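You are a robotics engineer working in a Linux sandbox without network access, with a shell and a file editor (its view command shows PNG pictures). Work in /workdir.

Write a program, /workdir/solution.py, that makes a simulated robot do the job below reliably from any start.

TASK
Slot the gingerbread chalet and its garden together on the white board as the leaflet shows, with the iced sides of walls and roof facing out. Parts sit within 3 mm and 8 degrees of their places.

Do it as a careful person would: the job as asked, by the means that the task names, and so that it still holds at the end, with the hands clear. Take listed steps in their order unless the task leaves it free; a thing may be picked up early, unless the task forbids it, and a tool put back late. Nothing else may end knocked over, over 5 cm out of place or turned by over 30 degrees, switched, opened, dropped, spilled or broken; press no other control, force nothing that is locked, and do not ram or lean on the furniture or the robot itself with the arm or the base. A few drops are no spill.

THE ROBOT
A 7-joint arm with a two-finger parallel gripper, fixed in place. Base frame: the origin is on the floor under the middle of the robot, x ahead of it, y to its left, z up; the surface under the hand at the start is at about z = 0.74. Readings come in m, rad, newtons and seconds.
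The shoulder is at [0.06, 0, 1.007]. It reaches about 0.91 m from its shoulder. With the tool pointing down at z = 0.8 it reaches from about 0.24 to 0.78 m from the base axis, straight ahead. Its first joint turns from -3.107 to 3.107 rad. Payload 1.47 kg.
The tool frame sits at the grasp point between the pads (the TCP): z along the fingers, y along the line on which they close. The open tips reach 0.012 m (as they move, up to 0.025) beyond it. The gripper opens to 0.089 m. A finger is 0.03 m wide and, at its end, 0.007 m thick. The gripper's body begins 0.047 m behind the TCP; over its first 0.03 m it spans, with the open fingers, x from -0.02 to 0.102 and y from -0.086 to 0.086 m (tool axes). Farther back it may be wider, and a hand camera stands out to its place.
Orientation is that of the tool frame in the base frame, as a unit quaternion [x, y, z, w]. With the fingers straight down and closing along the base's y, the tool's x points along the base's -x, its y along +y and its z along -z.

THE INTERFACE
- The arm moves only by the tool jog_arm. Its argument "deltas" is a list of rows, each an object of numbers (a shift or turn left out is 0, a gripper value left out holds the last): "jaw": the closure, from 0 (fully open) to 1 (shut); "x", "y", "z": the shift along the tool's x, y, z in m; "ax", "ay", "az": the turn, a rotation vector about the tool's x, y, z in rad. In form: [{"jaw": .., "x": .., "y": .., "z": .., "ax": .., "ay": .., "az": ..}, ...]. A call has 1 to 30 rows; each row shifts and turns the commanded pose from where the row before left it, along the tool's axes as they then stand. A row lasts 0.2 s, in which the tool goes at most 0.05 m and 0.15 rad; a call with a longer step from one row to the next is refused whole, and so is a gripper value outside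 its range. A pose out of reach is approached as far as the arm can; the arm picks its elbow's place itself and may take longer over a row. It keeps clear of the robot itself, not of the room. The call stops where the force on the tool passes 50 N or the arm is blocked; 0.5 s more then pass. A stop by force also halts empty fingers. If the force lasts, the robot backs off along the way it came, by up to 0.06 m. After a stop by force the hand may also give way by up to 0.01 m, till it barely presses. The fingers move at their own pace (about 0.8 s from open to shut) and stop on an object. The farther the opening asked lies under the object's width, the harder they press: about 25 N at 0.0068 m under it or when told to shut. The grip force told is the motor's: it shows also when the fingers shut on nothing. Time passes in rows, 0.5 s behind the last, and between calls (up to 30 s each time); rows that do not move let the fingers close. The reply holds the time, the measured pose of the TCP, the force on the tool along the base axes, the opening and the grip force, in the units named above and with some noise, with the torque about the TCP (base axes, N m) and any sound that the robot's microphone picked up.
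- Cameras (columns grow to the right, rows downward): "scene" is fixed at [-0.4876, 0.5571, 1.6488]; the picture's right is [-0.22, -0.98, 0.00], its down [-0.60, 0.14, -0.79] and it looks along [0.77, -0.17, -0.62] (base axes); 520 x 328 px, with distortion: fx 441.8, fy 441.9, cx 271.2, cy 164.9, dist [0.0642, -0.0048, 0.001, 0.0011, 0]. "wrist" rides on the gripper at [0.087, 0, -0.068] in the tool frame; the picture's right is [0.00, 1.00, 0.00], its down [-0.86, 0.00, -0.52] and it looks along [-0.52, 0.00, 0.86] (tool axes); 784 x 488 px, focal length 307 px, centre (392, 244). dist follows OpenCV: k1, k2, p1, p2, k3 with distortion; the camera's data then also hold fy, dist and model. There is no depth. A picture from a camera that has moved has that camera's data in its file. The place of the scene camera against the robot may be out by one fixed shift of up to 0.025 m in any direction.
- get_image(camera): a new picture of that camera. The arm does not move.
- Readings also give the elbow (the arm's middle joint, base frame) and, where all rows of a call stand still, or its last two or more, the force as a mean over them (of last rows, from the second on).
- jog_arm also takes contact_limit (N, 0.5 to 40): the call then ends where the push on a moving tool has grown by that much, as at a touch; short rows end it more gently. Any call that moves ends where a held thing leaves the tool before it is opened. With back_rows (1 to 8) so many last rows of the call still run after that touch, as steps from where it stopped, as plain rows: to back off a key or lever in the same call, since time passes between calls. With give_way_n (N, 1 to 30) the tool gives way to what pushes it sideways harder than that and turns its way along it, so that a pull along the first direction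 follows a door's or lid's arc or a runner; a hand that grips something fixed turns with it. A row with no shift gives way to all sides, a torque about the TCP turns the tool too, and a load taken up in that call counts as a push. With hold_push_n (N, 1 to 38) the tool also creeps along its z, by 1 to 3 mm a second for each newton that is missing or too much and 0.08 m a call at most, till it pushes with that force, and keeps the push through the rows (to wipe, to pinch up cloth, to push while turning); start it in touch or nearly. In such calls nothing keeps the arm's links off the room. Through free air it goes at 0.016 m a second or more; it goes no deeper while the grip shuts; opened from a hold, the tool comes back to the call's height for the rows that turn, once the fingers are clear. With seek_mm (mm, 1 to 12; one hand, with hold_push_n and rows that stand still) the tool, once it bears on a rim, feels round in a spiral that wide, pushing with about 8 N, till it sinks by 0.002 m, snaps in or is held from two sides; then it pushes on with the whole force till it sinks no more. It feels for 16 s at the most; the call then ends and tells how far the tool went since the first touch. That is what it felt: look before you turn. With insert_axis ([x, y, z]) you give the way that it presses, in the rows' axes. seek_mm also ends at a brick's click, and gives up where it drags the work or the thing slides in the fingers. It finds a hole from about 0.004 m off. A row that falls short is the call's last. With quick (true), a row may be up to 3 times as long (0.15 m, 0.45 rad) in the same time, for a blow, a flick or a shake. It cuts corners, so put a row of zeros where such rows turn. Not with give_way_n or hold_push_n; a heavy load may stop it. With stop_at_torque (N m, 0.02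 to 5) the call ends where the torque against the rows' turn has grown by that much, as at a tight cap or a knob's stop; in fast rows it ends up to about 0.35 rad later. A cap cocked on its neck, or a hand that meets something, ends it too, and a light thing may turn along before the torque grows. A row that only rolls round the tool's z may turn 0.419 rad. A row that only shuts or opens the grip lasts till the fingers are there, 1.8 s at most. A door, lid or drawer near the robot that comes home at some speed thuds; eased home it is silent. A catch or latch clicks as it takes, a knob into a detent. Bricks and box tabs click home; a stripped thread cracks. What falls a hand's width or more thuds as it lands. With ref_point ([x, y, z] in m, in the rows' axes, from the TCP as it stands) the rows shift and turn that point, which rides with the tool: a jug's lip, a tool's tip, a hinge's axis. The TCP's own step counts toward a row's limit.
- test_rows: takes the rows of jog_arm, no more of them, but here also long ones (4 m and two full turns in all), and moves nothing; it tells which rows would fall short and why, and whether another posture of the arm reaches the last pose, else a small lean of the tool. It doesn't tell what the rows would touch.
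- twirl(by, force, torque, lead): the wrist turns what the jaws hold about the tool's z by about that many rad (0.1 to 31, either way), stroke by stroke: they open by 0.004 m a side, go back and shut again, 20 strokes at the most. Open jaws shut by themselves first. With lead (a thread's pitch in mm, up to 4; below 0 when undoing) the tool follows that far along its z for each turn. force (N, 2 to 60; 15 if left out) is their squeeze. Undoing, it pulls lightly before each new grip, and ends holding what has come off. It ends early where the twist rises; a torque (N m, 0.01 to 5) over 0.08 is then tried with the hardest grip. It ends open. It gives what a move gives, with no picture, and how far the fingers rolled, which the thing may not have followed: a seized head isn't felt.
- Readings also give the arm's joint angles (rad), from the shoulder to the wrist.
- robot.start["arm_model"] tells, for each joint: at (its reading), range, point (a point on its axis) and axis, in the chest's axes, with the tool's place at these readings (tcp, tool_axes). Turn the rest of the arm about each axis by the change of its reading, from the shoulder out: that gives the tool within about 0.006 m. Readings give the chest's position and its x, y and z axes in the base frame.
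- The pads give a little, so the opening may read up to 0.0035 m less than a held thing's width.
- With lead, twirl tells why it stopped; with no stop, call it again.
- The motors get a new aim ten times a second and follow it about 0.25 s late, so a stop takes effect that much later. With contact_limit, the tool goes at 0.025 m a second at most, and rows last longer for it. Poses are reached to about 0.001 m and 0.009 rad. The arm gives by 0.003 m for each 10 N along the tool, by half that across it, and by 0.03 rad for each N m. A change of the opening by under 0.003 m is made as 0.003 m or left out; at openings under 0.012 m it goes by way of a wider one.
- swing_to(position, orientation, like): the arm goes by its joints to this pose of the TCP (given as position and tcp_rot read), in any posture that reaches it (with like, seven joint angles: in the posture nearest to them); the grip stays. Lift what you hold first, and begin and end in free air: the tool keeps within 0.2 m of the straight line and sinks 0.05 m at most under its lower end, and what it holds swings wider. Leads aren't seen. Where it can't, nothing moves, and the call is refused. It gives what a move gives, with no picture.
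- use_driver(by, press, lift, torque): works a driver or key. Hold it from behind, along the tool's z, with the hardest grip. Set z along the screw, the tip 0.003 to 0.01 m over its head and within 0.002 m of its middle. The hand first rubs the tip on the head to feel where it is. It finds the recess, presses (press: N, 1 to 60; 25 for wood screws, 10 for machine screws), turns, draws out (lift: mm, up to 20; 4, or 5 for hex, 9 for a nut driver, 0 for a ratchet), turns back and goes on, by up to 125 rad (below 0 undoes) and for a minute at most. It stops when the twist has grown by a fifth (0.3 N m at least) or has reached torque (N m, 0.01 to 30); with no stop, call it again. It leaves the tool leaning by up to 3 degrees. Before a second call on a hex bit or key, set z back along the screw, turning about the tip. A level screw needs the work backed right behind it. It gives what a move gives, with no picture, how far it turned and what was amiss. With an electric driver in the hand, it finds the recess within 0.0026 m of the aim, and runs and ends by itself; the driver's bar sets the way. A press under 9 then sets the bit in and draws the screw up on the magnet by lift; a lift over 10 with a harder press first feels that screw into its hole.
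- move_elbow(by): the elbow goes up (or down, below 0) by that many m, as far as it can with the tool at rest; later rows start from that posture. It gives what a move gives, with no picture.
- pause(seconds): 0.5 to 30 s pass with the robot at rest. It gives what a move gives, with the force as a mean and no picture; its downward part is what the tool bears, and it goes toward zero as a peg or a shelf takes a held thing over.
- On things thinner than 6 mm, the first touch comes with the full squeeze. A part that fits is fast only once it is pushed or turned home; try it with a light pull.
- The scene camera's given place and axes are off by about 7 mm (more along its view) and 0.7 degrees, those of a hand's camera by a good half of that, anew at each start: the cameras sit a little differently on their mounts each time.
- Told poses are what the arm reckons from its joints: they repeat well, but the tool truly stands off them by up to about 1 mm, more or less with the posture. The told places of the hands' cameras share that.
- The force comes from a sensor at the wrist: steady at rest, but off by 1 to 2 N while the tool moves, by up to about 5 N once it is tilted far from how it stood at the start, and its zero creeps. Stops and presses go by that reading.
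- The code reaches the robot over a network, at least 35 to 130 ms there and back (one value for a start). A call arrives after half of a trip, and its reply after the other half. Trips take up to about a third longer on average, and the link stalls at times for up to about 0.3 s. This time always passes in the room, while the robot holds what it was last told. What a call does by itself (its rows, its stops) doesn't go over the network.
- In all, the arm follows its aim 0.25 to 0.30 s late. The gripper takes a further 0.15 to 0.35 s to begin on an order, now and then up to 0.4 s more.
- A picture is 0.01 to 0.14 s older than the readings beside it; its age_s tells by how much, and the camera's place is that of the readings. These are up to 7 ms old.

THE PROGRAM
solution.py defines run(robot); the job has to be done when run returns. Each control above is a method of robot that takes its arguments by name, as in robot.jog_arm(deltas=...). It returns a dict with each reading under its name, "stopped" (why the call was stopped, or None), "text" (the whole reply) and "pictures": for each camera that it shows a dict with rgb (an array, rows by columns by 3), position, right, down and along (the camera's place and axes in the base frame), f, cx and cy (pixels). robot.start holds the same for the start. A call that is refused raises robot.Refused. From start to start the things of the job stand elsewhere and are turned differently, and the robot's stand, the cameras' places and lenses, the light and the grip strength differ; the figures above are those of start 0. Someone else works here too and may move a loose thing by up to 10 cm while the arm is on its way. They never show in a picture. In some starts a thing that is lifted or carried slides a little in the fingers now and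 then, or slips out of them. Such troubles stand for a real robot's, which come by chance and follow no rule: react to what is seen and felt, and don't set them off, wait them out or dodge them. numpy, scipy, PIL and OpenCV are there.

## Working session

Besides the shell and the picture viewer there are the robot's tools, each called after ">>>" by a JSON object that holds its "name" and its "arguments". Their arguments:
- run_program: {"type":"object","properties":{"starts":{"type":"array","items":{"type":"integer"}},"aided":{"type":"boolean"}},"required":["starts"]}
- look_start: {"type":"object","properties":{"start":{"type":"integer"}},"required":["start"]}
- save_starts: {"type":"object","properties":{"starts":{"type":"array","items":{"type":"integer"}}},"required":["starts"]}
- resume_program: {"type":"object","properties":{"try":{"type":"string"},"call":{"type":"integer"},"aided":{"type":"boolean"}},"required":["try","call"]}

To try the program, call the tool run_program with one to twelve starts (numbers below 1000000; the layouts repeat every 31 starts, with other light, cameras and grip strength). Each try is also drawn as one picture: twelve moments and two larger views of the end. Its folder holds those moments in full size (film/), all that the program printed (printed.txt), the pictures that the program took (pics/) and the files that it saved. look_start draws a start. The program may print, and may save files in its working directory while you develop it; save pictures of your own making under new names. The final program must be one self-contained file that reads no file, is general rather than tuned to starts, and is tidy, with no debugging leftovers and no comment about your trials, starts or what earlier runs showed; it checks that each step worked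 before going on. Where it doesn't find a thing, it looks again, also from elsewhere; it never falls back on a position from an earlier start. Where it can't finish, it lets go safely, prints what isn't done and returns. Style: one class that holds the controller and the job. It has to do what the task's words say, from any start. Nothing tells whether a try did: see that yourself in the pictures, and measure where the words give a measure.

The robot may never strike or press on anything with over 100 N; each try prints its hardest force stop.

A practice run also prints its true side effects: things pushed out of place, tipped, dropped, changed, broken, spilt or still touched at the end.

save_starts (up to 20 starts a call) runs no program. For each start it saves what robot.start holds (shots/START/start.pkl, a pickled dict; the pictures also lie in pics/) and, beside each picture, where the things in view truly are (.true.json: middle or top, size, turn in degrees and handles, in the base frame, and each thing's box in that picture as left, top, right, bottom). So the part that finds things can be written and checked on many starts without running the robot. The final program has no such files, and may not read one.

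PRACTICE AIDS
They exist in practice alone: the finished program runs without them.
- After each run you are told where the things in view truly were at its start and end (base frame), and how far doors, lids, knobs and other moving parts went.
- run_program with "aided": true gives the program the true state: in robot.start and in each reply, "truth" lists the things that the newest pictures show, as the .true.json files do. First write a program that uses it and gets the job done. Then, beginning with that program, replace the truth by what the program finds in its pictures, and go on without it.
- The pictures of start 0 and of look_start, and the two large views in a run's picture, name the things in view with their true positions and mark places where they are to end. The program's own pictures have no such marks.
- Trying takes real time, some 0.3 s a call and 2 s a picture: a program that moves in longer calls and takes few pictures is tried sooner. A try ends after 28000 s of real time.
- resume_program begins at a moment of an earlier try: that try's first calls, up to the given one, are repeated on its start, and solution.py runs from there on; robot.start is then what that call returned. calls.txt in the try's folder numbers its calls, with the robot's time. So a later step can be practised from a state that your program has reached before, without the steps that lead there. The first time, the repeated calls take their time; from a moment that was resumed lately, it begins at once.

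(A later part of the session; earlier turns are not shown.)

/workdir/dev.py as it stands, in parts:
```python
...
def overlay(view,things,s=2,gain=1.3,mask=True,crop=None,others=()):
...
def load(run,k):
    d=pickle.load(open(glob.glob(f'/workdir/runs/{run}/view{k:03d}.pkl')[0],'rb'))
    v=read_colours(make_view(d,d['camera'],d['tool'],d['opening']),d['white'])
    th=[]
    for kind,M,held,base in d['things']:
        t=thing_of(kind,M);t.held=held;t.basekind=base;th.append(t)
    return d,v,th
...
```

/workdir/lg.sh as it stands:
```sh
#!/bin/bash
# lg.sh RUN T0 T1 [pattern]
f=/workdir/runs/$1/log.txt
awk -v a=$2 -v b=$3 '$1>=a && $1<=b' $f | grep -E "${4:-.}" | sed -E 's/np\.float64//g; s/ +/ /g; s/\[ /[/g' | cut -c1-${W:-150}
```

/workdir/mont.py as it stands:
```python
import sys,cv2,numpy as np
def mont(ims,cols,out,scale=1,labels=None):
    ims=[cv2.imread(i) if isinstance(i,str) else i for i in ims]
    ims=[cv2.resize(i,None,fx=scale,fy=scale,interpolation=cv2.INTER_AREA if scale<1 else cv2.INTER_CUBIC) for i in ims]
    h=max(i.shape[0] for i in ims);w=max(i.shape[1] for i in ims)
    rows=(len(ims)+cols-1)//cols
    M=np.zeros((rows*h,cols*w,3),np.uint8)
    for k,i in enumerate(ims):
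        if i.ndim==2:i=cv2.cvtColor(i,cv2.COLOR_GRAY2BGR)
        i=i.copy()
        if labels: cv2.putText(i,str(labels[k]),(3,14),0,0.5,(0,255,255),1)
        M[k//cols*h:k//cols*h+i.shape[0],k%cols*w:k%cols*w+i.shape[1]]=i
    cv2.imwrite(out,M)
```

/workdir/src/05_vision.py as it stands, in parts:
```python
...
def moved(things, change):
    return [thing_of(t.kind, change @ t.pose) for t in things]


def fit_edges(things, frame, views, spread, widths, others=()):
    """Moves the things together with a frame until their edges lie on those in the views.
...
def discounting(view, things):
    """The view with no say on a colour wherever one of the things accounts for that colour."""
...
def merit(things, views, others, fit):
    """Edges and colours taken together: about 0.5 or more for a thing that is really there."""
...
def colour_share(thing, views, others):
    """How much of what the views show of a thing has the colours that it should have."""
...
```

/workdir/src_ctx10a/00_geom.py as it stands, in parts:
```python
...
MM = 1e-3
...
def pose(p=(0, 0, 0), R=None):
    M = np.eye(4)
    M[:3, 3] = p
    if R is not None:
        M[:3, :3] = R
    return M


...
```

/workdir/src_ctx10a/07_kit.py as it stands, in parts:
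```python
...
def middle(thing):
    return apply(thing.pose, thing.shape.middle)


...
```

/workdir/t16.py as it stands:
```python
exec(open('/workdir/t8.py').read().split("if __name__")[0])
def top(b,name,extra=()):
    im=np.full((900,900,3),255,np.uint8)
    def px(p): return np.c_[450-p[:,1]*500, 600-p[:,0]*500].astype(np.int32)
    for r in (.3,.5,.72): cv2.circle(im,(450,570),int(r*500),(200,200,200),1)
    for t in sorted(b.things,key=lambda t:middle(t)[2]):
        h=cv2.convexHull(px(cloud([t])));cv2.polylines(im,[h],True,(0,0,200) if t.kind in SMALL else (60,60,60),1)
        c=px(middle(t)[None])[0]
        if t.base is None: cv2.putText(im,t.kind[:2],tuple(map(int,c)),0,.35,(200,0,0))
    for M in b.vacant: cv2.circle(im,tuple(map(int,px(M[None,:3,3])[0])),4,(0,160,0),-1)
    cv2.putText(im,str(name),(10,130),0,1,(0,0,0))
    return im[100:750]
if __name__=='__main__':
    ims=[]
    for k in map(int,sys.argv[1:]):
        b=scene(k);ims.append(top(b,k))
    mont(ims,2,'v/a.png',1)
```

```bash
cd /workdir; W=200 ./lg.sh 038_start211 1900 2060 | head -70; cat dev.py | head -80; cat t30.py
```

```text
1900.2 creep 15.62 [-0.41 0.08 0. ] [0.02 -0.17 0.04] 5.4 
1900.9 creep 14.42 [-0.02 -0.12 0. ] [0.22 0.26 -0.07] 4.9 
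1901.7 creep 13.32 [-0.23 -0.32 0. ] [0.17 0.21 -0.05] 4.7 
1902.5 creep 12.32 [-0.23 -0.03 0. ] [0.04 0.17 -0.04] 5.4 
1903.2 creep 12.42 [-0.23 -0.03 0. ] [0.03 0.04 0.07] 5.6 
1904.0 creep 11.02 [-0.45 -0.23 0. ] [-0.18 0.33 0.05] 5.8 
1904.8 creep 9.92 [-0.16 0.36 0. ] [0.36 0.16 -0.06] 5.8 
1905.5 creep 8.92 [-0.26 0.26 0. ] [0.19 -0.07 -0.15] 5.7 
1906.3 creep 7.62 [-0.28 0.36 0. ] [-0.15 -0.26 0.18] 4.7 
1907.1 creep 7.62 [-0.28 0.36 0. ] [-0.12 -0.1 0.25] 5.1 
1907.8 creep 6.51 [0.81 -0.25 -0.01] [0. -0.28 -0.1 ] 5.1 
1908.6 creep 5.51 [0.61 -0.25 -0. ] [-0.1 -0.03 0.22] 5.2 
1909.4 creep 4.42 [-0. 0.04 -0. ] [-0.08 -0.12 -0.13] 5.4 
1911.2 creep 3.32 [-0.01 -0.06 0. ] [-0.21 -0.57 -0.2 ] 5.1 m
1913.0 creep 3.32 [-0.17 -0.48 0. ] [-0.2 -0.57 -0.18] 5.0 m
1913.8 creep 3.31 [0.28 0.09 -0. ] [-0.16 -0.1 -0. ] 5.5 
1915.6 creep 2.41 [-0.13 -0.11 0. ] [0.18 -0.08 -0.3 ] 5.3 m
1916.4 creep 1.41 [0.16 -0.01 -0. ] [0.13 0.24 -0.24] 5.4 
1917.1 creep 1.41 [0.16 -0.01 -0. ] [0.11 0.19 -0.19] 5.2 
1917.9 creep 0.41 [0.25 -0.02 -0. ] [-0.01 -0.25 0.15] 5.2 
1918.7 creep -0.69 [0.14 -0.42 0. ] [-0.21 -0.2 0.22] 5.0 
1918.7 view 161
1918.7 grip [-0.01 0.06 0.28 0.61 -0.95 -0.05] 79 0.8 0.35 -0.09
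1918.7 slid? [-0.28 0.09 0.69 0.39 -0.84 -0.48] 0.82 0.41 -0.03 False
1918.7 track board [0.65 -0.36 -0.34 -2.47 -6.81 0.78] 659 0.7 True
1918.7 anchor [0.31 0.19 0.34 -0.67 1.68 0.91] 100 0.89
1918.7 held err [-0.1 -1.8 0.1] tilt 0 yaw -130.0 board err [0.6 -1.1 1.1] tilt 0 yaw 140.0 to go [0.51 0.43 11.44 0.77 0.67 -0.2 ]
1918.7 DOWN white_fir [0. 0.] 11.44 short 14.0
1921.9 view 162
1921.9 track board [-0.59 0.1 0.48 -0.46 6.44 -2.09] 1298 0.74 True
1921.9 anchor [0.07 0.11 0.21 1.36 0.61 -0.03] 146 0.87
1921.9 misfit white_fir [-0.08 -0.19 -0.13 -1.97 -6.76 1.19] 121 [0.85, 0.84, 0.77, 0.77, 0.75, 0.71, 0.7, 0.65, 0.64, 0.64] err [0.9 -1.7 1.2] tilt 0 yaw -130.0
1921.9 PLAN toadstool 0.81 0.0 [-0. 0. 0.04 -2.4 -1.84 0.21] board
1927.7 view 163
1927.7 track toadstool [-0.05 0.94 0. 0.11 0.08 0.52] 43 0.78 True
1927.7 pick err [0.4 -0.3 1.1] tilt 0 yaw 91.0
1932.8 view 164
1932.8 track toadstool [0.06 -0.04 0.01 0.11 -0.03 1.41] 97 0.4 False
1932.8 track toadstool [-1.000e-02 0.000e+00 0.000e+00 1.600e-01 -2.000e-02 1.031e+01] 96 0.42 False
1932.8 TROUBLE the toadstool is not where it was
1942.3 view 165
1946.2 view 166
1948.2 view 167
1952.7 view 168
1952.7 face down False 2.7672281
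1952.7 confirm toadstool 1.13 [0.45 0.44 0.75] [-0.96 -0.01 0.29] err [0.2 -0.9 0.8] tilt 73 yaw 140.0 None
1964.1 view 169
1967.9 view 170
1970.0 view 171
1974.5 view 172
1974.5 face down False 2.7672281
1974.5 confirm toadstool 1.22 [0.45 0.44 0.75] [-0.96 0. 0.29] err [0.1 -1. 0.4] tilt 73 yaw 140.0 None
1974.5 TURNOVER None
1974.5 STOPOVER ((0.16684538194251897), 0.0, (0.02537236667641211), array([0., 0., 1.]), array([0.46755736, 0.18602268, 0.74734501]))
1986.2 view 173
1986.2 track toadstool [0. 0.35 0.01 -0.07 0. -5.73] 62 0.86 False
1986.2 track toadstool [0.01 0.34 0.01 -0.08 -0.01 -9.36] 62 0.86 False
1986.2 TROUBLE the toadstool is not where it was
1996.3 view 174
2000.2 view 175
2002.2 view 176
2006.7 view 177
2006.7 face down False 2.7672281
2006.7 confirm toadstool 1.23 [0.45 0.44 0.75] [-0.96 0. 0.29] err [-0.1 -1. 0.2] tilt 73 yaw 140.0 None
2006.7 TURNOVER None
2006.7 STOPOVER ((0.1672261593187915), 0.0, (0.025372218578418718), array([0., 0., 1.]), array([0.46755656, 0.1860193 , 0.74735789]))
2022.3 view 178
2022.3 track toadstool [0.13 0.15 0.01 -0.07 -0.03 2.26] 62 0.86 False
2022.3 track toadstool [0.11 0.17 0.01 -0.06 -0.02 5.3 ] 62 0.86 False
2022.3 TROUBLE the toadstool is not where it was
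import pickle,sys,glob,time
exec(compile(''.join(open(_f).read() for _f in sorted(glob.glob('/workdir/src/*.py'))),'/workdir/solution.py','exec'))
from mont import mont
np.set_printoptions(precision=2,suppress=True,linewidth=170)
def overlay(view,things,s=2,gain=1.3,mask=True,crop=None,others=()):
    im=view.rgb[...,::-1].astype(float)*gain
    if mask: im[~view.seen]+=[40,0,0]
    im=cv2.resize(np.clip(im,0,255).astype(np.uint8),None,fx=s,fy=s,interpolation=cv2.INTER_CUBIC)
    if things:
        p,d,o=visible_edges(view,things,others);u=project(view,p)[0]
        for a,oo in zip(u,norm(o)>0): cv2.circle(im,tuple(np.round(((a+.5)*s-.5)*16).astype(int)),12,(255,255,0) if oo else (255,0,255),-1,cv2.LINE_AA,4)
    if crop is not None:
        c=project(view,apply(things[0].pose,things[0].shape.middle))[0]*s
        im=cv2.getRectSubPix(im,crop,tuple(map(float,np.round(c))))
    return im
KIND={'gingerbread board':'board','gingerbread side wall':'wall','gingerbread gable':'gable','gingerbread roof plank':'plank','sugar ridge beam':'beam','red-dotted fir half':'red_fir','white-dotted fir half':'white_fir','gingerbread chimney':'chimney','marzipan toadstool':'toadstool'}
def T(kind,M): return Record(kind=kind,shape=SHAPES[kind],pose=M)
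def true_things(truth):
    out=[]
    for t in truth:
        k=KIND.get(t['name'])
        if k is None: continue
        R=rot(0,0,np.radians(t['yaw']+(90 if k in('plank','beam') else 0)))
        th=T(k,pose(np.array(t['centre'])-R@SHAPES[k].middle,R));th.tilt=t['tilt'];th.centre=np.array(t['centre']);out.append(th)
    return out
def old(n,x=None):
    P=pickle.load(open('/workdir/runs/'+n+'.pkl','rb'))
    return P
def survey(n):
    d=pickle.load(open(glob.glob(f'/workdir/runs/*_start{n}/survey.pkl')[-1],'rb'))
    th=true_things(d['truth']);B=th[0]
    told=[ChaletBuilder.told_camera(P) for P in d['pics']]
    V=[make_view(P,c,P['tool'],P['opening']) for P,c in zip(d['pics'],told)]
    S=[]
    for v in V:
        r=fit_edges([B],B.pose,[v],[.01]*3+[.02]*3,[.014,.007,.003,.001]);r=fit_edges(moved([B],r.change),r.frame,[v],[.02]*3+[.05]*3,[.001,.001]);r.seen=inv(v.camera)@r.frame
        if r.count>120 and r.support>.6:S.append((v.camera,r))
    X,M,res=hand_eye(S,B.pose)
    for v in V: v.camera=v.camera@X
    d['X']=X;d['res']=res;d['dB']=untwist(inv(B.pose)@M);B.pose=M
    return d,th,V
STARTS=[8,14,33,34,35,38,40,43,47,53]
def old(n):
    P=pickle.load(open('/workdir/runs/'+n+'.pkl','rb'));x=np.load('/workdir/x1.npy');B=T('board',np.load('/workdir/B1.npy'))
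    v=make_view(P,ChaletBuilder.told_camera(P)@twist(x[:6]))
    r=fit_edges([B],v.camera,[v],[.0007]*3+[.002]*3,[.002,.001])
    if r.count>40: v.camera=inv(r.change)@v.camera
    return v
def back(v,uv,z):
    d=v.camera[:3,:3]@np.r_[(np.array(uv)-v.centre)/v.f,1];return v.camera[:3,3]+d*(z-v.camera[2,3])/d[2]
def lying(v,foot,top,z0,z1=None):
    a,b=back(v,foot,z0),back(v,top,z1 or z0);z=unit(b-a);x=unit(np.cross(UP,z));return pose(a,np.c_[x,np.cross(z,x),z])
def refit(t,V,spread=[.003]*3+[.05]*3,widths=[.003,.002,.001,.001],others=()):
    r=fit_edges([t],t.pose,V,spread,widths,others);t.pose=r.frame;return r
def with_racks(th):
    w=[t for t in th if t.kind=='wall'][0];f=[t for t in th if t.kind=='red_fir'][0]
    return th+[T('wall_rack',w.pose@pose([0,.0675,0])),T('fir_rack',f.pose@pose([.145,0,0]))]
def load(run,k):
    d=pickle.load(open(glob.glob(f'/workdir/runs/{run}/view{k:03d}.pkl')[0],'rb'))
    v=read_colours(make_view(d,d['camera'],d['tool'],d['opening']),d['white'])
    th=[]
    for kind,M,held,base in d['things']:
        t=thing_of(kind,M);t.held=held;t.basekind=base;th.append(t)
    return d,v,th
def show(run,ks,s=2,crop=None,cols=2,model=True,gain=1.3):
    ims=[]
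    for k in ks:
        d,v,th=load(run,k);im=overlay(v,th if model else [],s,gain,mask=False)
        if crop: im=im[int(crop[1]*s):int(crop[3]*s),int(crop[0]*s):int(crop[2]*s)]
        ims.append(im)
    mont(ims,cols,'/workdir/v/a.png',1,labels=list(ks))
exec(open('/workdir/t16.py').read().split("if __name__=='__main__':\n    ims")[0])
def state(run,t):
    S=pickle.load(open(sorted(glob.glob(f'/workdir/runs/{run}/state{t}*.pkl'))[0],'rb'))
    b=dry(S['things'],run);b.board=S['board'];b.table=S['table'];b.vacant=S['vacant'];return b
if __name__=='__main__':
    b=state('031_start161','00992');p=[t for t in b.things if t.kind=='red_fir' and t.base is None][0]
    print(p.pose,radius_of(middle(p)),np.ptp(cloud([p])[:,2]))
    for name,g in (('grips',grips(p)),('rough',rough_grips(p))):
        for c,M,w in g:
            around=cloud(b.things)
            print(name,round(c,1),'z',M[:3,2],'y',M[:3,1],'stretch',round(stretch(M),3),'crowd',b.crowding(M,w+2*ROOM,around,-M[:3,2],MM),b.crowding(M,w+2*ROOM,around,UP,MM))
    cv2.imwrite('v/a.png',top(b,'161'))
```

```bash
cd /workdir; W=200 ./lg.sh 038_start211 0 1345 'PLAN|STOPOVER|TROUBLE|confirm|DOWN|DRAG|TURN|misfit|PRESSED' | tail -32; cat src/05_vision.py
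```

```text
646.0 DOWN plank [0. 0.] -1.2 short 0.0
650.3 misfit plank [0.66 0.35 0.39 -4.86 5.1 -1.57] 160 [0.76, 0.75, 0.75, 0.74] err [0.1 -0.5 0.4] tilt 28 yaw 140.0
650.3 PLAN plank 0.0 0.0 [-0. 0. 0.03 3.14 -0. 0. ] board
720.0 DOWN plank [0. 0.] -1.57 short 0.0
724.4 misfit plank [0.54 0.59 0.44 4.71 -14.85 0.12] 172 [0.79, 0.79, 0.7, 0.73] err [0.1 -1.1 0.8] tilt 28 yaw -40.0
724.4 PLAN plank 3.17 6.0 [-0. 0. 0.03 -3.14 0. 0. ] board
777.0 DOWN plank [0. 0.] 4.39 short 6.0
781.4 misfit plank [0.44 0.17 0.68 -10.65 -26.46 -5.77] 176 [0.72, 0.72, 0.71, 0.68] err [0.5 -1.2 1.2] tilt 28 yaw -40.0
781.4 PLAN plank 3.17 6.0 [0. -0. 0.03 3.14 -0. 0. ] board
828.3 DOWN plank [0. 0.] 3.43 short 6.0
832.7 misfit plank [0.15 -0.33 -0.64 2.6 -15.39 3.48] 172 [0.81, 0.78, 0.78, 0.68] err [0.1 -0.3 2.1] tilt 28 yaw -40.0
832.7 PLAN beam 1.82 0.0 [0. -0. 0.03 -3.14 0. -0. ] board
886.4 DOWN beam [0. 0.] -1.68 short 0.0
889.5 misfit beam [-0.23 -0.07 -0.53 -0.08 7.66 -3.86] 164 [0.98, 0.98, 0.9, 0.89] err [0. -0.9 -0. ] tilt 0 yaw -40.0
889.5 TURNOVER None
889.5 STOPOVER ((2.726400909137388), (0.35166410661344355), (0.02283370083409679), array([0., 0., 1.]), array([0.46613038, 0.18514105, 0.74900222]))
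978.4 confirm chimney 1.23 [0.46 0.19 0.75] [-1. 0. 0.07] err [-0.4 -1. -1.1] tilt 86 yaw 122.0 None
978.4 PLAN chimney 7.91 0.0 [0.01 -0. 0.04 0. -2.62 -0. ] wall_rack
1064.0 DOWN chimney [0. 0.] 0.69 short 0.0
1081.1 confirm chimney 1.04 [0.14 0.6 0.77] [0. -0. 1.] err [-0.4 -0.2 0.1] tilt 0 yaw 137.0 wall_rack
1081.1 PLAN chimney 0.0 0.0 [-0. 0. 0.04 3.14 -0. -0. ] board
1128.4 DOWN chimney [0. 0.] 2.16 short 0.0
1132.2 misfit chimney [0.39 0.14 10.63 3.16 -13.65 1.75] 134 [0.07, 0.32, 0.34, 0.41] err [126.2 -85.9 111.4] tilt 86 yaw -122.0
1154.7 PRESSED -4.7
1156.2 TROUBLE the chimney is not where it was
1180.2 confirm chimney 1.03 [0.15 0.45 0.75] [-1. -0. 0.07] err [0.2 -0.7 -1.1] tilt 86 yaw -122.0 None
1208.1 confirm chimney 0.96 [0.15 0.45 0.75] [-1. 0. 0.07] err [1.2 -0.4 0.1] tilt 86 yaw -122.0 None
1244.6 confirm chimney 1.02 [0.15 0.45 0.75] [-1. 0. 0.07] err [0.9 -0.7 -0.3] tilt 86 yaw -122.0 None
1244.6 TURNOVER None
1244.6 STOPOVER ((1.7547658440495466), 0.0, (0.03954258580214187), array([0., 0., 1.]), array([0.46801983, 0.18694835, 0.74901893]))
1337.6 confirm chimney 1.03 [0.46 0.19 0.75] [-1. -0. 0.07] err [-0.5 -0.4 0.2] tilt 86 yaw 133.0 None
1337.6 PLAN chimney 7.91 0.0 [0.01 -0. 0.04 0. -2.62 0. ] wall_rack


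def make_view(picture, camera, hand=None, opening=FULL):
    """A picture with its camera's pose; what the fingers hide is marked as unseen."""
    rgb, f, centre = picture["rgb"], picture["f"], np.array([picture["cx"], picture["cy"]])
    if picture.get("dist") is not None:
        lens = np.array([[f, 0, centre[0]], [0, picture.get("fy", f), centre[1]], [0, 0, 1]])
        rgb = cv2.undistort(rgb, lens, np.array(picture["dist"], float))
    view = Record(rgb=rgb, camera=camera, f=f, centre=centre, looks=None,
                  smooth=cv2.GaussianBlur(rgb.astype(np.float32), (0, 0), 0.6))
    hidden = np.zeros(rgb.shape[:2], np.uint8)
    for box in hand_boxes(opening)[:8] if hand is not None else ():
        corners = project(view, apply(hand, list(itertools.product(*box.T))))[0]
        cv2.fillConvexPoly(hidden, cv2.convexHull(np.round(corners).astype(np.int32)), 1)
    hidden[[0, -1]] = hidden[:, [0, -1]] = 1
    view.seen = cv2.dilate(hidden, np.ones((5, 5), np.uint8)) == 0
    return view


def project(view, points):
    q = apply(inv(view.camera), points)
    depth = np.maximum(q[..., 2], 1e-3)
    return view.f * q[..., :2] / depth[..., None] + view.centre, depth


def pixels(image, uv, *channel):
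    """The nearest pixels; places off the picture give its rim."""
    column, row = (np.clip(uv[..., k] + 0.5, 0, image.shape[1 - k] - 1).astype(np.int32) for k in (0, 1))
    return image[(row, column, *channel)]


def unhidden(eye, points, things):
    """Which of the points have a free line to the eye."""
    free, rays = np.ones(len(points), bool), unit(points - eye)
    for thing in things:
        back = inv(thing.pose)
        near = free & (norm(np.cross(rays, apply(thing.pose, thing.shape.middle) - eye)) < thing.shape.radius + MM)
        for solid in thing.shape.solids if near.any() else ():
            free[near] &= ~blocked(solid, apply(back, eye), apply(back, points[near]))
    return free


def in_sight(view, points, things):
    """Which of the points the view shows, with these things in the way."""
    return pixels(view.seen, project(view, points)[0]) & unhidden(view.camera[:3, 3], points, things)


def visible_edges(view, things, others=()):
    """Samples of the edges that the view shows: point, direction, and the outward normal if on an outline."""
    eye = view.camera[:3, 3]
    e = np.vstack([t.shape.edges @ t.pose[:3, :3].T + np.outer([1, 0, 0, 0], t.pose[:3, 3]) for t in things])
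    sight = unit(eye - e[:, 0])
    front = (sight[:, None] * e[:, 2:]).sum(2) > 0
    outline, normal, corner = front[:, 0] != front[:, 1], np.cross(sight, e[:, 1]), e[:, 2] + e[:, 3]
    keep = (outline | (front.all(1) & ((e[:, 2] * e[:, 3]).sum(1) < 0.6))) & (norm(normal) > 0.25)
    keep[keep] = in_sight(view, (e[:, 0] + 0.1 * MM * corner)[keep], list(things) + list(others))
    outward = unit(normal) * (np.sign((normal * corner).sum(1)) * outline)[:, None]
    return e[keep, 0], e[keep, 1], outward[keep]


def edge_matches(view, points, directions, width):
    """The strongest colour steps across each edge, within a width in metres or a few pixels."""
    uv, depth = project(view, points)
    along = unit(project(view, points + 0.1 * MM * directions)[0] - uv)
    across = along[:, ::-1] * [-1, 1]
    reach = float(np.clip(width * view.f / np.median(depth), 2.0, 30.0))
    steps = np.arange(-np.ceil(reach) - 1, np.ceil(reach) + 1.1, 0.5)
    line = uv[:, None] + steps[:, None] * across[:, None]
    profile = sum(cv2.remap(view.smooth, (line + s * along[:, None]).astype(np.float32), None, cv2.INTER_CUBIC)
                  for s in (-1.0, 0.0, 1.0)) / 3
    change = profile[:, 2:] - profile[:, :-2]
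    grey = change.mean(2)
    slope = np.sqrt(grey ** 2 + 2 * ((change - grey[..., None]) ** 2).sum(2))
    a, b, c = slope[:, :-2], slope[:, 1:-1], slope[:, 2:]
    strength = b / (profile[:, 2:-2].mean(2) + 40) * (b > a) * (b >= c) * pixels(view.seen, line[:, 2:-2])
    offset = steps[2:-2] + 0.25 * (a - c) / np.minimum(a - 2 * b + c, -1e-6)
    best = np.argsort(-strength, 1)[:, :4]
    strength, offset = np.take_along_axis(strength, best, 1), np.take_along_axis(offset, best, 1)
    return Record(across=across, reach=reach, weight=np.clip((strength - 0.025) / 0.1, 0, 1),
                  found=(uv * across).sum(1)[:, None] + np.clip(offset, -99, 99))


def moved(things, change):
    return [thing_of(t.kind, change @ t.pose) for t in things]


def fit_edges(things, frame, views, spread, widths, others=()):
    """Moves the things together with a frame until their edges lie on those in the views.

    The spread says how far each of the frame's six coordinates is expected to be off.  Outlines may look
    a little swollen or shrunk, which must not be taken for nearness."""
    now, swell, stiffness = frame, 0.0, np.diag(np.r_[spread, 0.3 * MM] ** -2.0)
    information, hits = stiffness, []
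    for width in widths:
        sets = []
        for view in views:
            points, directions, outward = visible_edges(view, moved(things, now @ inv(frame)), others)
            if len(points) >= 8:
                sorts = np.c_[norm(outward) > 0, np.abs(directions @ now[:3, 1]) > 0.7]
                match = edge_matches(view, points + swell * outward, directions, width)
                sets.append((view, apply(inv(now), points), outward @ now[:3, :3], sorts, match))
        for narrowing in (0.6, 0.5, 0.4, 0.3, 0.25, 0.25):
            information, pull, hits = stiffness.copy(), -stiffness @ np.r_[untwist(inv(frame) @ now), swell], []
            for view, local, side, sorts, match in sets:
                uv, depth = project(view, apply(now, local + swell * side))
                miss = match.found - (uv * match.across).sum(1)[:, None]
                sigma = max(narrowing * match.reach, 0.55)
                weight = match.weight * np.exp(-0.5 * (miss / sigma) ** 2)
                hits.append(np.c_[weight.max(1) > 0.1, sorts])
                weight /= (weight.sum(1, keepdims=True) + 0.25) * sigma ** 2 * 4
                slope = np.c_[view.f * match.across, -((uv - view.centre) * match.across).sum(1)] / depth[:, None]
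                slope = slope @ view.camera[:3, :3].T @ now[:3, :3]
                slope = np.c_[slope, np.cross(local, slope), (slope * side).sum(1)]
                information += slope.T @ (slope * weight.sum(1)[:, None])
                pull += slope.T @ (weight * miss).sum(1)
            step = np.linalg.solve(information, pull)
            now, swell = now @ twist(step[:6]), swell + step[6]
    hit, outline, crosswise = np.vstack(hits + [np.zeros((0, 3), bool)]).T
    return Record(frame=now, change=now @ inv(frame), covariance=np.linalg.inv(information)[:6, :6],
                  swell=swell,  #DEV
                  count=int(outline.sum()), support=hit[outline].sum() / (outline.sum() + 3),
                  crosswise=hit[crosswise].sum() / (crosswise.sum() + 1))


def hand_eye(sightings, board):
    """The camera's error on its mount and the board's pose, from (told camera, fit of the board) pairs."""
    wobble = np.diag(np.square([0.5 * MM] * 3 + [0.002] * 3))
    weights = [np.linalg.cholesky(np.linalg.inv(fit.covariance + wobble)).T for _, fit in sightings]

    def misfit(x):
        rows = [w @ untwist(inv(told @ twist(x[:6]) @ fit.seen) @ board @ twist(x[6:]))
                for w, (told, fit) in zip(weights, sightings)]
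        return np.r_[np.concatenate(rows), x[:3] / 0.01, x[3:6] / 0.02, x[9:11] / 0.001]

    x = least_squares(misfit, np.zeros(12), loss="soft_l1", f_scale=2.0, x_scale=MM).x
    return twist(x[:6]), board @ twist(x[6:]), np.abs(misfit(x)[:-8]).reshape(-1, 6).max(1)


def chroma(rgb):
    tone = np.log(rgb + 5.0)
    return tone[..., :2] - tone[..., 1:]


def white_of(view):
    """The tint of the brightest things in a view that holds the board."""
    blue = view.smooth[..., 2]
    return np.median(chroma(view.smooth[blue >= np.percentile(blue, 92)]), 0)


def read_colours(view, white):
    """Notes how much each pixel looks like each of the materials."""
    def ramp(x, low, high):
        return np.clip((x - low) / (high - low), 0, 1)

    rgb = cv2.GaussianBlur(view.smooth, (0, 0), 0.7)
    a, b = np.moveaxis(chroma(rgb) - white, 2, 0)
    view.looks = np.dstack([ramp(a + b, 0.8, 1.1) * ramp(b, 0.22, 0.42),
                            ramp(a + b, 0.3, 0.14) * ramp(rgb.mean(2), 45, 80),
                            ramp(b - a, 0.45, 0.85),
                            ramp(a - b, 0.35, 0.65) * ramp(rgb[..., 0], 35, 65),
                            ramp(a + b, 0.42, 0.55) * ramp(a + b, 1.05, 0.85)]).astype(np.float32)
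    view.looks[~view.seen] = -1
    return view


def discounting(view, things):
    """The view with no say on a colour wherever one of the things accounts for that colour."""
    looks = view.looks.copy()
    for thing in things:
        uv, depth = project(view, apply(thing.pose, thing.shape.edges[:, 0]))
        if depth.min() > 0.02:
            covered = cv2.fillConvexPoly(np.zeros(looks.shape[:2], np.uint8), cv2.convexHull(uv.astype(np.int32)), 1)
            covered = cv2.dilate(covered, np.ones((4, 4), np.uint8)) > 0
            for colour in set(thing.shape.face_colours):
                looks[covered, colour] = -1
    return Record(**dict(vars(view), looks=looks))


def spread_out(rows, count):
    """So many of the rows, taken evenly from all of them."""
    return rows[(np.arange(min(count, len(rows))) * 0.6180339887 % 1 * len(rows)).astype(int)]


def probes(things, count, margin):
    """Points that should show a material's colour, and points just off the edges that should not."""
    inner, outer = [], []
    for t in things:
        R, f, e = t.pose[:3, :3].T, t.shape.faces, t.shape.edges[t.shape.outer]
        inner.append(np.c_[apply(t.pose, f[:, 0]), f[:, 1] @ R, f[:, 1] @ R, t.shape.face_colours])
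        halo = e[:, 0] + margin * unit(e[:, 2] + e[:, 3])
        outer.append(np.c_[apply(t.pose, halo), e[:, 2] @ R, e[:, 3] @ R, t.shape.edge_colours[t.shape.outer]])
    inner, outer = np.vstack(inner), np.vstack(outer)
    return spread_out(inner[inner[:, 5] > -0.5], count), spread_out(outer, count)


def colour_score(samples, frames, views, hiding=None):
    """How well the colours in the views agree with the probes, for each of many frames."""
    totals = np.zeros((2, 2, len(frames)))
    for view in views:
        relative = (inv(view.camera) @ frames).astype(np.float32)
        eyes = -np.einsum("kij,ki->kj", relative[:, :3, :3], relative[:, :3, 3])
        for total, rows, is_halo in zip(totals, samples, (False, True)):
            q = relative[:, :3, :3] @ rows[:, :3].T.astype(np.float32) + relative[:, :3, 3:]
            uv = np.moveaxis(view.f * q[:, :2] / np.maximum(q[:, 2:], 1e-3), 1, 2) + view.centre
            front = [eyes @ n.T > (rows[:, :3] * n).sum(1) for n in (rows[:, 3:6], rows[:, 6:9])]
            colours = rows[:, 9].astype(int)
            value = pixels(view.looks, uv, colours)
            used = (front[0] != front[1] if is_halo else front[0]) & (value >= 0)
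            if hiding is not None:
                used[0] &= in_sight(view, apply(frames[0], rows[:, :3] + 0.2 * MM * rows[:, 3:6]), hiding[is_halo])
            weight = used * np.array([1, 0.5, 1, 1, 0.2])[colours]
            total += (weight * value).sum(1), weight.sum(1)
    (shown, inner), (spilt, outer) = totals
    doubt = 0.08 * len(samples[0])
    return shown / (inner + doubt) - (spilt + 0.25 * doubt) / (outer + 0.5 * doubt)


def colour_scores(samples, frames, views, hiding=None):
    batches = (frames[k:k + 3000] for k in range(0, len(frames), 3000))
    return np.concatenate([colour_score(samples, batch, views, hiding) for batch in batches])


def level_frames(places, yaws):
    frames = np.tile(np.eye(4), (len(places), len(yaws), 1, 1))
    frames[..., :3, :3] = Rotation.from_rotvec(np.outer(yaws, UP)).as_matrix()
    frames[..., :3, 3] = places[:, None]
    return frames.reshape(-1, 4, 4)


def grid_around(centre, radius, step):
    span = np.arange(-radius, radius + step / 2, step)
    return centre + np.stack(np.meshgrid(span, span, [0.0]), -1)[:, :, 0]


def seeds(thing, views, centre, radius, step):
    """Places over which the views show a patch of the thing's colours that is not much wider than the thing."""
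    places = grid_around(centre, radius, step)
    points = apply(thing.pose, thing.shape.points)
    lift = UP * (points[:, 2].max() - min(np.ptp(points[:, 2]) / 2, 8 * MM))
    wide = int((np.sort(np.ptp(points, axis=0))[1] * 1.4 + 12 * MM) / step) | 1
    colours = [RED] if RED in thing.shape.face_colours else list(set(thing.shape.face_colours))
    votes, count = 0.0, 0.5
    for view in views:
        value = pixels(view.looks, project(view, places + lift)[0])[..., colours]
        patch = cv2.morphologyEx(np.maximum(value, 0), cv2.MORPH_TOPHAT, np.ones((wide, wide), np.uint8))
        votes = votes + cv2.blur(np.atleast_3d(patch).max(2), (3, 3))
        count = count + (value >= 0).all(2)
    share = (votes / count * (norm((places - SHOULDER)[..., :2]) < 0.91) * (norm(places - centre) < radius)).ravel()
    return places.reshape(-1, 3)[np.argsort(-share)[:min(2000, int((share > 0.2).sum()))]]


def colour_search(things, views, centre, radius, step, turns, keep):
    """Likely level frames for things that are given in such a frame, the best first."""
    anchor = apply(things[0].pose, things[0].shape.middle)
    if len(things) > 1 and radius < 0.2:
        anchor, places = things[-1].pose[:3, 3], grid_around(centre, radius, step).reshape(-1, 3)
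        places = places[norm(places - centre) < radius]
    else:
        places = seeds(things[0], views, centre, radius, step)
    if not len(places):
        return []
    centring = pose(anchor * [-1, -1, 0])
    samples = probes(moved(things, centring), 70, 1.3 * step)
    turn_step = min(1.3 * step / norm(samples[1][:, :2]).max(), PI / 8)
    frames = level_frames(places, np.arange(0, 2 * PI / turns, turn_step))
    score = colour_scores(samples, frames, views)
    nudges = level_frames(grid_around(np.zeros(3), step, step / 2).reshape(-1, 3), np.linspace(-1, 1, 5) * turn_step)
    samples, found = probes(moved(things, centring), 200, step), []
    while len(found) < keep and score.max() > 0.12:
        best = frames[score.argmax()]
        near = best @ nudges
        found.append(near[colour_score(samples, near, views).argmax()] @ centring)
        angle = np.arctan2(frames[:, 1, 0], frames[:, 0, 0]) - np.arctan2(best[1, 0], best[0, 0])
        score[(norm(frames[:, :2, 3] - best[:2, 3]) < max(3 * step, 0.35 * things[0].shape.radius))
              & (np.abs(wrap(angle * turns)) < turns * 0.5)] = 0
    return found


def merit(things, views, others, fit):
    """Edges and colours taken together: about 0.5 or more for a thing that is really there."""
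    if things[-1].kind == "board":
        things, others = things[-1:], list(things[:-1]) + list(others)
    hiding = [list(things) + list(others), list(others)]
    margin = 3.5 * np.median([project(v, things[0].pose[:3, 3])[1] / v.f for v in views])
    return fit.support * colour_score(probes(things, 250, max(margin, 3 * MM)), np.eye(4)[None], views, hiding)[0]


def colour_share(thing, views, others):
    """How much of what the views show of a thing has the colours that it should have."""
    points, normals = np.moveaxis(thing.shape.faces, 1, 0)
    points, normals = apply(thing.pose, points + 0.2 * MM * normals), normals @ thing.pose[:3, :3].T
    looks = []
    for view in views:
        shown = ((unit(view.camera[:3, 3] - points) * normals).sum(1) > 0.2) & in_sight(view, points, [thing] + others)
        looks += list(pixels(view.looks, project(view, points[shown])[0], thing.shape.face_colours[shown]))
    return sum(looks) / max(len(looks), 1)


def thing_of(kind, M, base=None, seat=None):
    """A thing at a pose; base is the rack or board that it is slotted into, at its seat."""
    return Record(kind=kind, shape=SHAPES[kind], pose=M, base=base, seat=seat, face_down=False)


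def resting(kind, R=np.eye(3)):
    """The part turned like that, with its middle over the origin and its lowest point at height zero."""
    shift = -R @ SHAPES[kind].middle
    shift[2] = -(SHAPES[kind].points @ R[2]).min()
    return thing_of(kind, pose(shift, R))


def detect(layout, views, centre, radius, others, keep, loose_height=1.5 * MM):
    """Where the things of the layout, which keep together, may stand: (merit, frame), the best first."""
    step = np.clip(layout[0].shape.radius / 9, 4 * MM, 12 * MM)
    turns = 2 if layout[0].kind in ("plank", "beam", "board") and len(layout) == 1 else 1
    if layout[0].kind in ("chimney", "toadstool") and layout[0].pose[2, 2] > 0.99:
        turns = 4 if layout[0].kind == "chimney" else 16
    views, found = [discounting(view, others) for view in views], []
    for frame in colour_search(layout, views, centre, radius, step, turns, keep):
        things = moved(layout, frame)
        fit = fit_edges(things, frame, views, [step, step, loose_height, 0.004, 0.004, 0.1],
                        [step, step / 2, 1.5 * MM], others)
        found.append((merit(moved(things, fit.change), views, others, fit), fit.frame))
    return sorted(found, key=lambda entry: -entry[0])
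```

```bash
cd /workdir; cat > t47.py <<'E'
from dev import *
ims=[]
for k in (163,164,173,178):
    d,v,th=load('038_start211',k)
    t=[x for x in th if x.kind=='toadstool'][0]
    others=[x for x in th if x is not t]
    ims.append(overlay(v,[t],4,1.3,mask=False,crop=(600,500),others=others))
    frame=pose(middle(t))
    fit=fit_edges([t],frame,[v],[2.5*MM,2.5*MM,.2*MM,.003,.003,.03],[5*MM,2.5*MM,2*MM,MM],others)
    shown=[discounting(v,others)]
    print(k,fit.support,merit(moved([t],fit.change),shown,others,fit),merit(moved([t],fit.change),[v],others,fit),colour_share(moved([t],fit.change)[0],[v],others))
mont(ims,2,'v/a.png',1,labels=[163,164,173,178])
E
python3 t47.py
```

```text
163 0.782608695652174 0.24613242446905945 0.24613242446905945 0.61247176
164 0.08928571428571429 -0.016534391534391533 -0.016534391534391533 0.0
173 0.8615384615384616 0.10543004975834988 0.10543004975834988 0.40357208
178 0.8615384615384616 0.07307896607674429 0.07307896607674429 0.3418722
```

View /workdir/v/a.png

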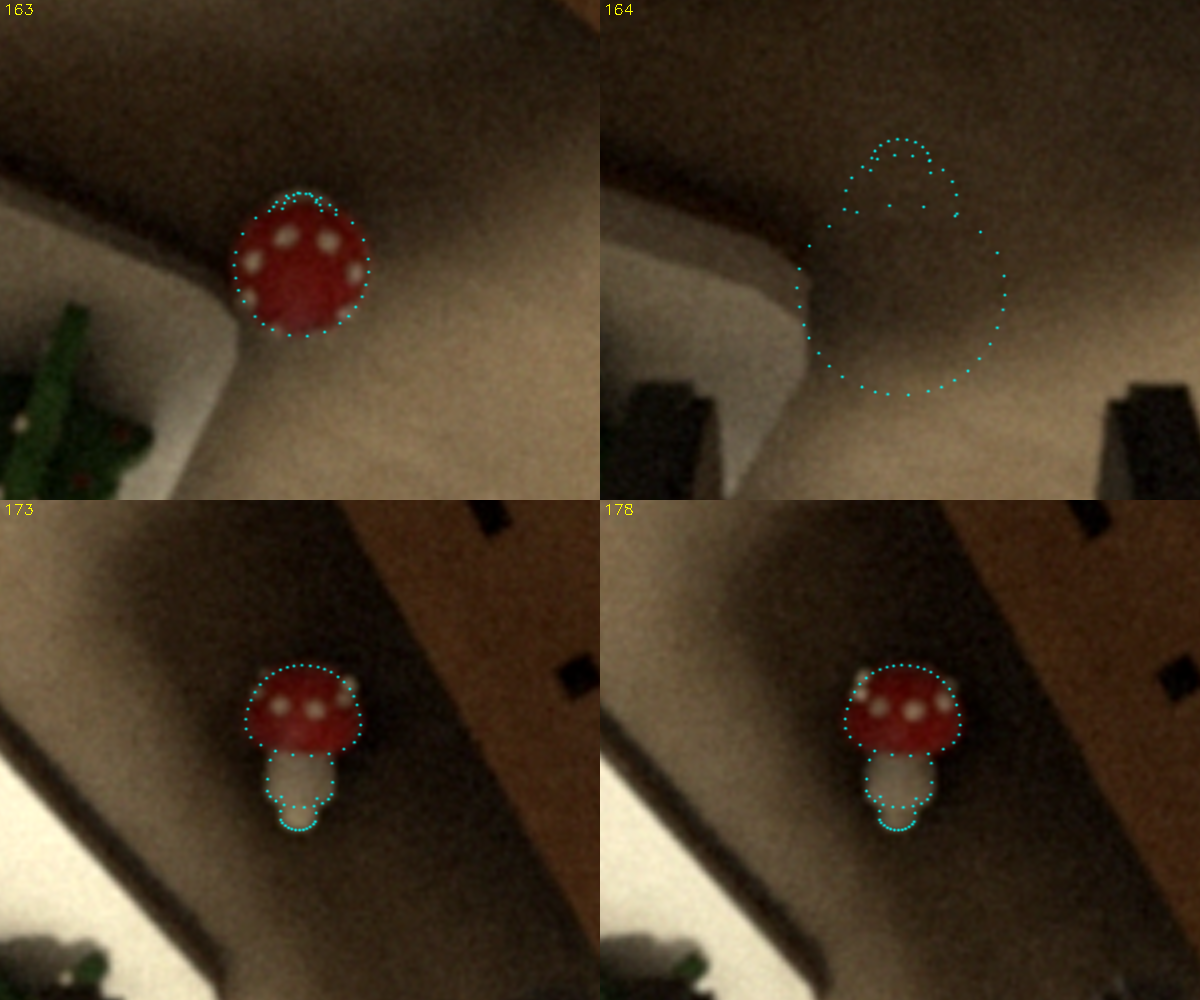

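```bash
cd /workdir; ls runs/038_start206/state* | tr '\n' ' ' | cut -c1-2000; cat t35.py; sed -n 1,40p t16.py; cat t31.py
```

```text
runs/038_start206/state00010.5.pkl runs/038_start206/state00107.0.pkl runs/038_start206/state00169.0.pkl runs/038_start206/state00232.0.pkl runs/038_start206/state00362.2.pkl runs/038_start206/state00482.9.pkl runs/038_start206/state00552.1.pkl runs/038_start206/state00594.5.pkl runs/038_start206/state00690.0.pkl runs/038_start206/state00745.3.pkl runs/038_start206/state00811.4.pkl runs/038_start206/state00853.2.pkl runs/038_start206/state00931.6.pkl runs/038_start206/state01003.1.pkl runs/038_start206/state01062.3.pkl runs/038_start206/state01112.5.pkl runs/038_start206/state01166.8.pkl runs/038_start206/state01206.5.pkl runs/038_start206/state01324.2.pkl runs/038_start206/state01442.4.pkl runs/038_start206/state01543.1.pkl runs/038_start206/state01667.4.pkl runs/038_start206/state01773.6.pkl runs/038_start206/state01884.9.pkl runs/038_start206/state01987.9.pkl runs/038_start206/state02100.8.pkl runs/038_start206/state02200.1.pkl runs/038_start206/state02295.3.pkl runs/038_start206/state02395.1.pkl runs/038_start206/state02500.9.pkl runs/038_start206/state02605.6.pkl runs/038_start206/state02695.0.pkl runs/038_start206/state02794.2.pkl runs/038_start206/state02893.9.pkl runs/038_start206/state03003.7.pkl runs/038_start206/state03109.0.pkl 
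exec(open('/workdir/t30.py').read().split("if __name__=='__main__':\n    b=state")[0])
from collections import Counter
ims=[]
for run,t in (('034_start5','00445'),('034_start10','00149')):
    b=state(run,t);f=[t for t in b.things if t.kind=='red_fir' and t.base is None][0]
    o=list(rough_grips(f));around=cloud(b.things)
    reach=[x for x in o if strain(x[1])<np.inf];why=Counter()
    for c,M,w in reach:
        low=hand_corners(M,w+2*ROOM)[:,2]-b.table
        hit=[t.kind if t is not f else 'self' for t in b.things if min(clearance(shifted(M,UP*h),w+2*ROOM,cloud([t])) for h in (0,.015,.04))<MM]
        why[(round(w*1000,-1),'table' if low.min()<.5*MM or low[16:].min()<4*MM else '',*hit)]+=1
    print(run,len(o),'reach',len(reach),'free',b.comes_free(f,UP),'takes',len(list(b.takes(f,o))),dict(why))
    im=np.full((400,400,3),255,np.uint8)
    for t in b.things:
        P=cloud([t])-middle(f)
        for p in P[norm(level(P))<.13]: cv2.circle(im,(int(200-p[1]*1500),int(200-p[0]*1500)),1,(0,0,220) if t is f else (90,90,90),-1)
    ims.append(im)
k=[int(l.split()[2]) for l in open('runs/034_start11/log.txt') if l.split()[1]=='view' and 553<float(l.split()[0])<573]
for kk in k:
    d,v,th=load('034_start11',kk);p=[t for t in th if t.kind=='red_fir' and not t.basekind];ims.append(overlay(v,p,2,1.3,False,(400,400)))
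mont(ims,4,'v/a.png',1)
exec(open('/workdir/t8.py').read().split("if __name__")[0])
def top(b,name,extra=()):
    im=np.full((900,900,3),255,np.uint8)
    def px(p): return np.c_[450-p[:,1]*500, 600-p[:,0]*500].astype(np.int32)
    for r in (.3,.5,.72): cv2.circle(im,(450,570),int(r*500),(200,200,200),1)
    for t in sorted(b.things,key=lambda t:middle(t)[2]):
        h=cv2.convexHull(px(cloud([t])));cv2.polylines(im,[h],True,(0,0,200) if t.kind in SMALL else (60,60,60),1)
        c=px(middle(t)[None])[0]
        if t.base is None: cv2.putText(im,t.kind[:2],tuple(map(int,c)),0,.35,(200,0,0))
    for M in b.vacant: cv2.circle(im,tuple(map(int,px(M[None,:3,3])[0])),4,(0,160,0),-1)
    cv2.putText(im,str(name),(10,130),0,1,(0,0,0))
    return im[100:750]
if __name__=='__main__':
    ims=[]
    for k in map(int,sys.argv[1:]):
        b=scene(k);ims.append(top(b,k))
    mont(ims,2,'v/a.png',1)
# random fir drops near the rack, dry planner
exec(open('/workdir/t8.py').read().split("if __name__")[0])
import os
def built(k,n):
    f=f'/tmp/built_{k}_{n}.pkl'
    if not os.path.exists(f):
        b=scene(k);ALL=STEPS[:];STEPS[:]=ALL[:n];b.assemble();STEPS[:]=ALL
        pickle.dump((b.things,b.vacant),open(f,'wb'))
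    th,vac=pickle.load(open(f,'rb'));b=dry(th,k);b.vacant=vac;return b
def drop(b,f,spot,rng):
    part=thing_of(f.kind,pose(-rot(PI/2,0,0)@f.shape.middle,rot(PI/2,0,0)))
    ground=[t for t in without(b.things,[f]) if t.kind not in FIRS]
    fr=settled(part,ground,np.r_[spot[:2],.74],.005,1.0);F=fr[rng.integers(len(fr))]
    f.base=f.seat=None;f.pose=F@part.pose
if __name__=='__main__':
 for k in map(int,sys.argv[1:]):
  for i in range(3):
    rng=np.random.default_rng(k*10+i)
    b=built(k,6);kind='red_fir';b.line=f'{k}/{i}: '
    f=[t for t in b.things if t.kind==kind][rng.integers(2)]
    rack=f.base.pose;spot=middle(f)+rack[:3,1]*rng.uniform(.03,.07)*rng.choice([-1,1])+rack[:3,0]*rng.uniform(-.03,.03)
    drop(b,f,spot,rng);t0=time.time()
    b.line+=f'r{radius_of(middle(f)):.2f} z{middle(f)[2]:.3f} apex out{f.pose[:3,2]@unit(level(middle(f)-SHOULDER)):.1f} up{f.pose[2,2]:.2f} | '
    try:
        for _ in range(4):
            if f.base is not b.board: b.advance(kind)
    except Trouble as e: b.line+='FAIL'
    print(b.line,f'[{time.time()-t0:.0f}s]',flush=True)
```

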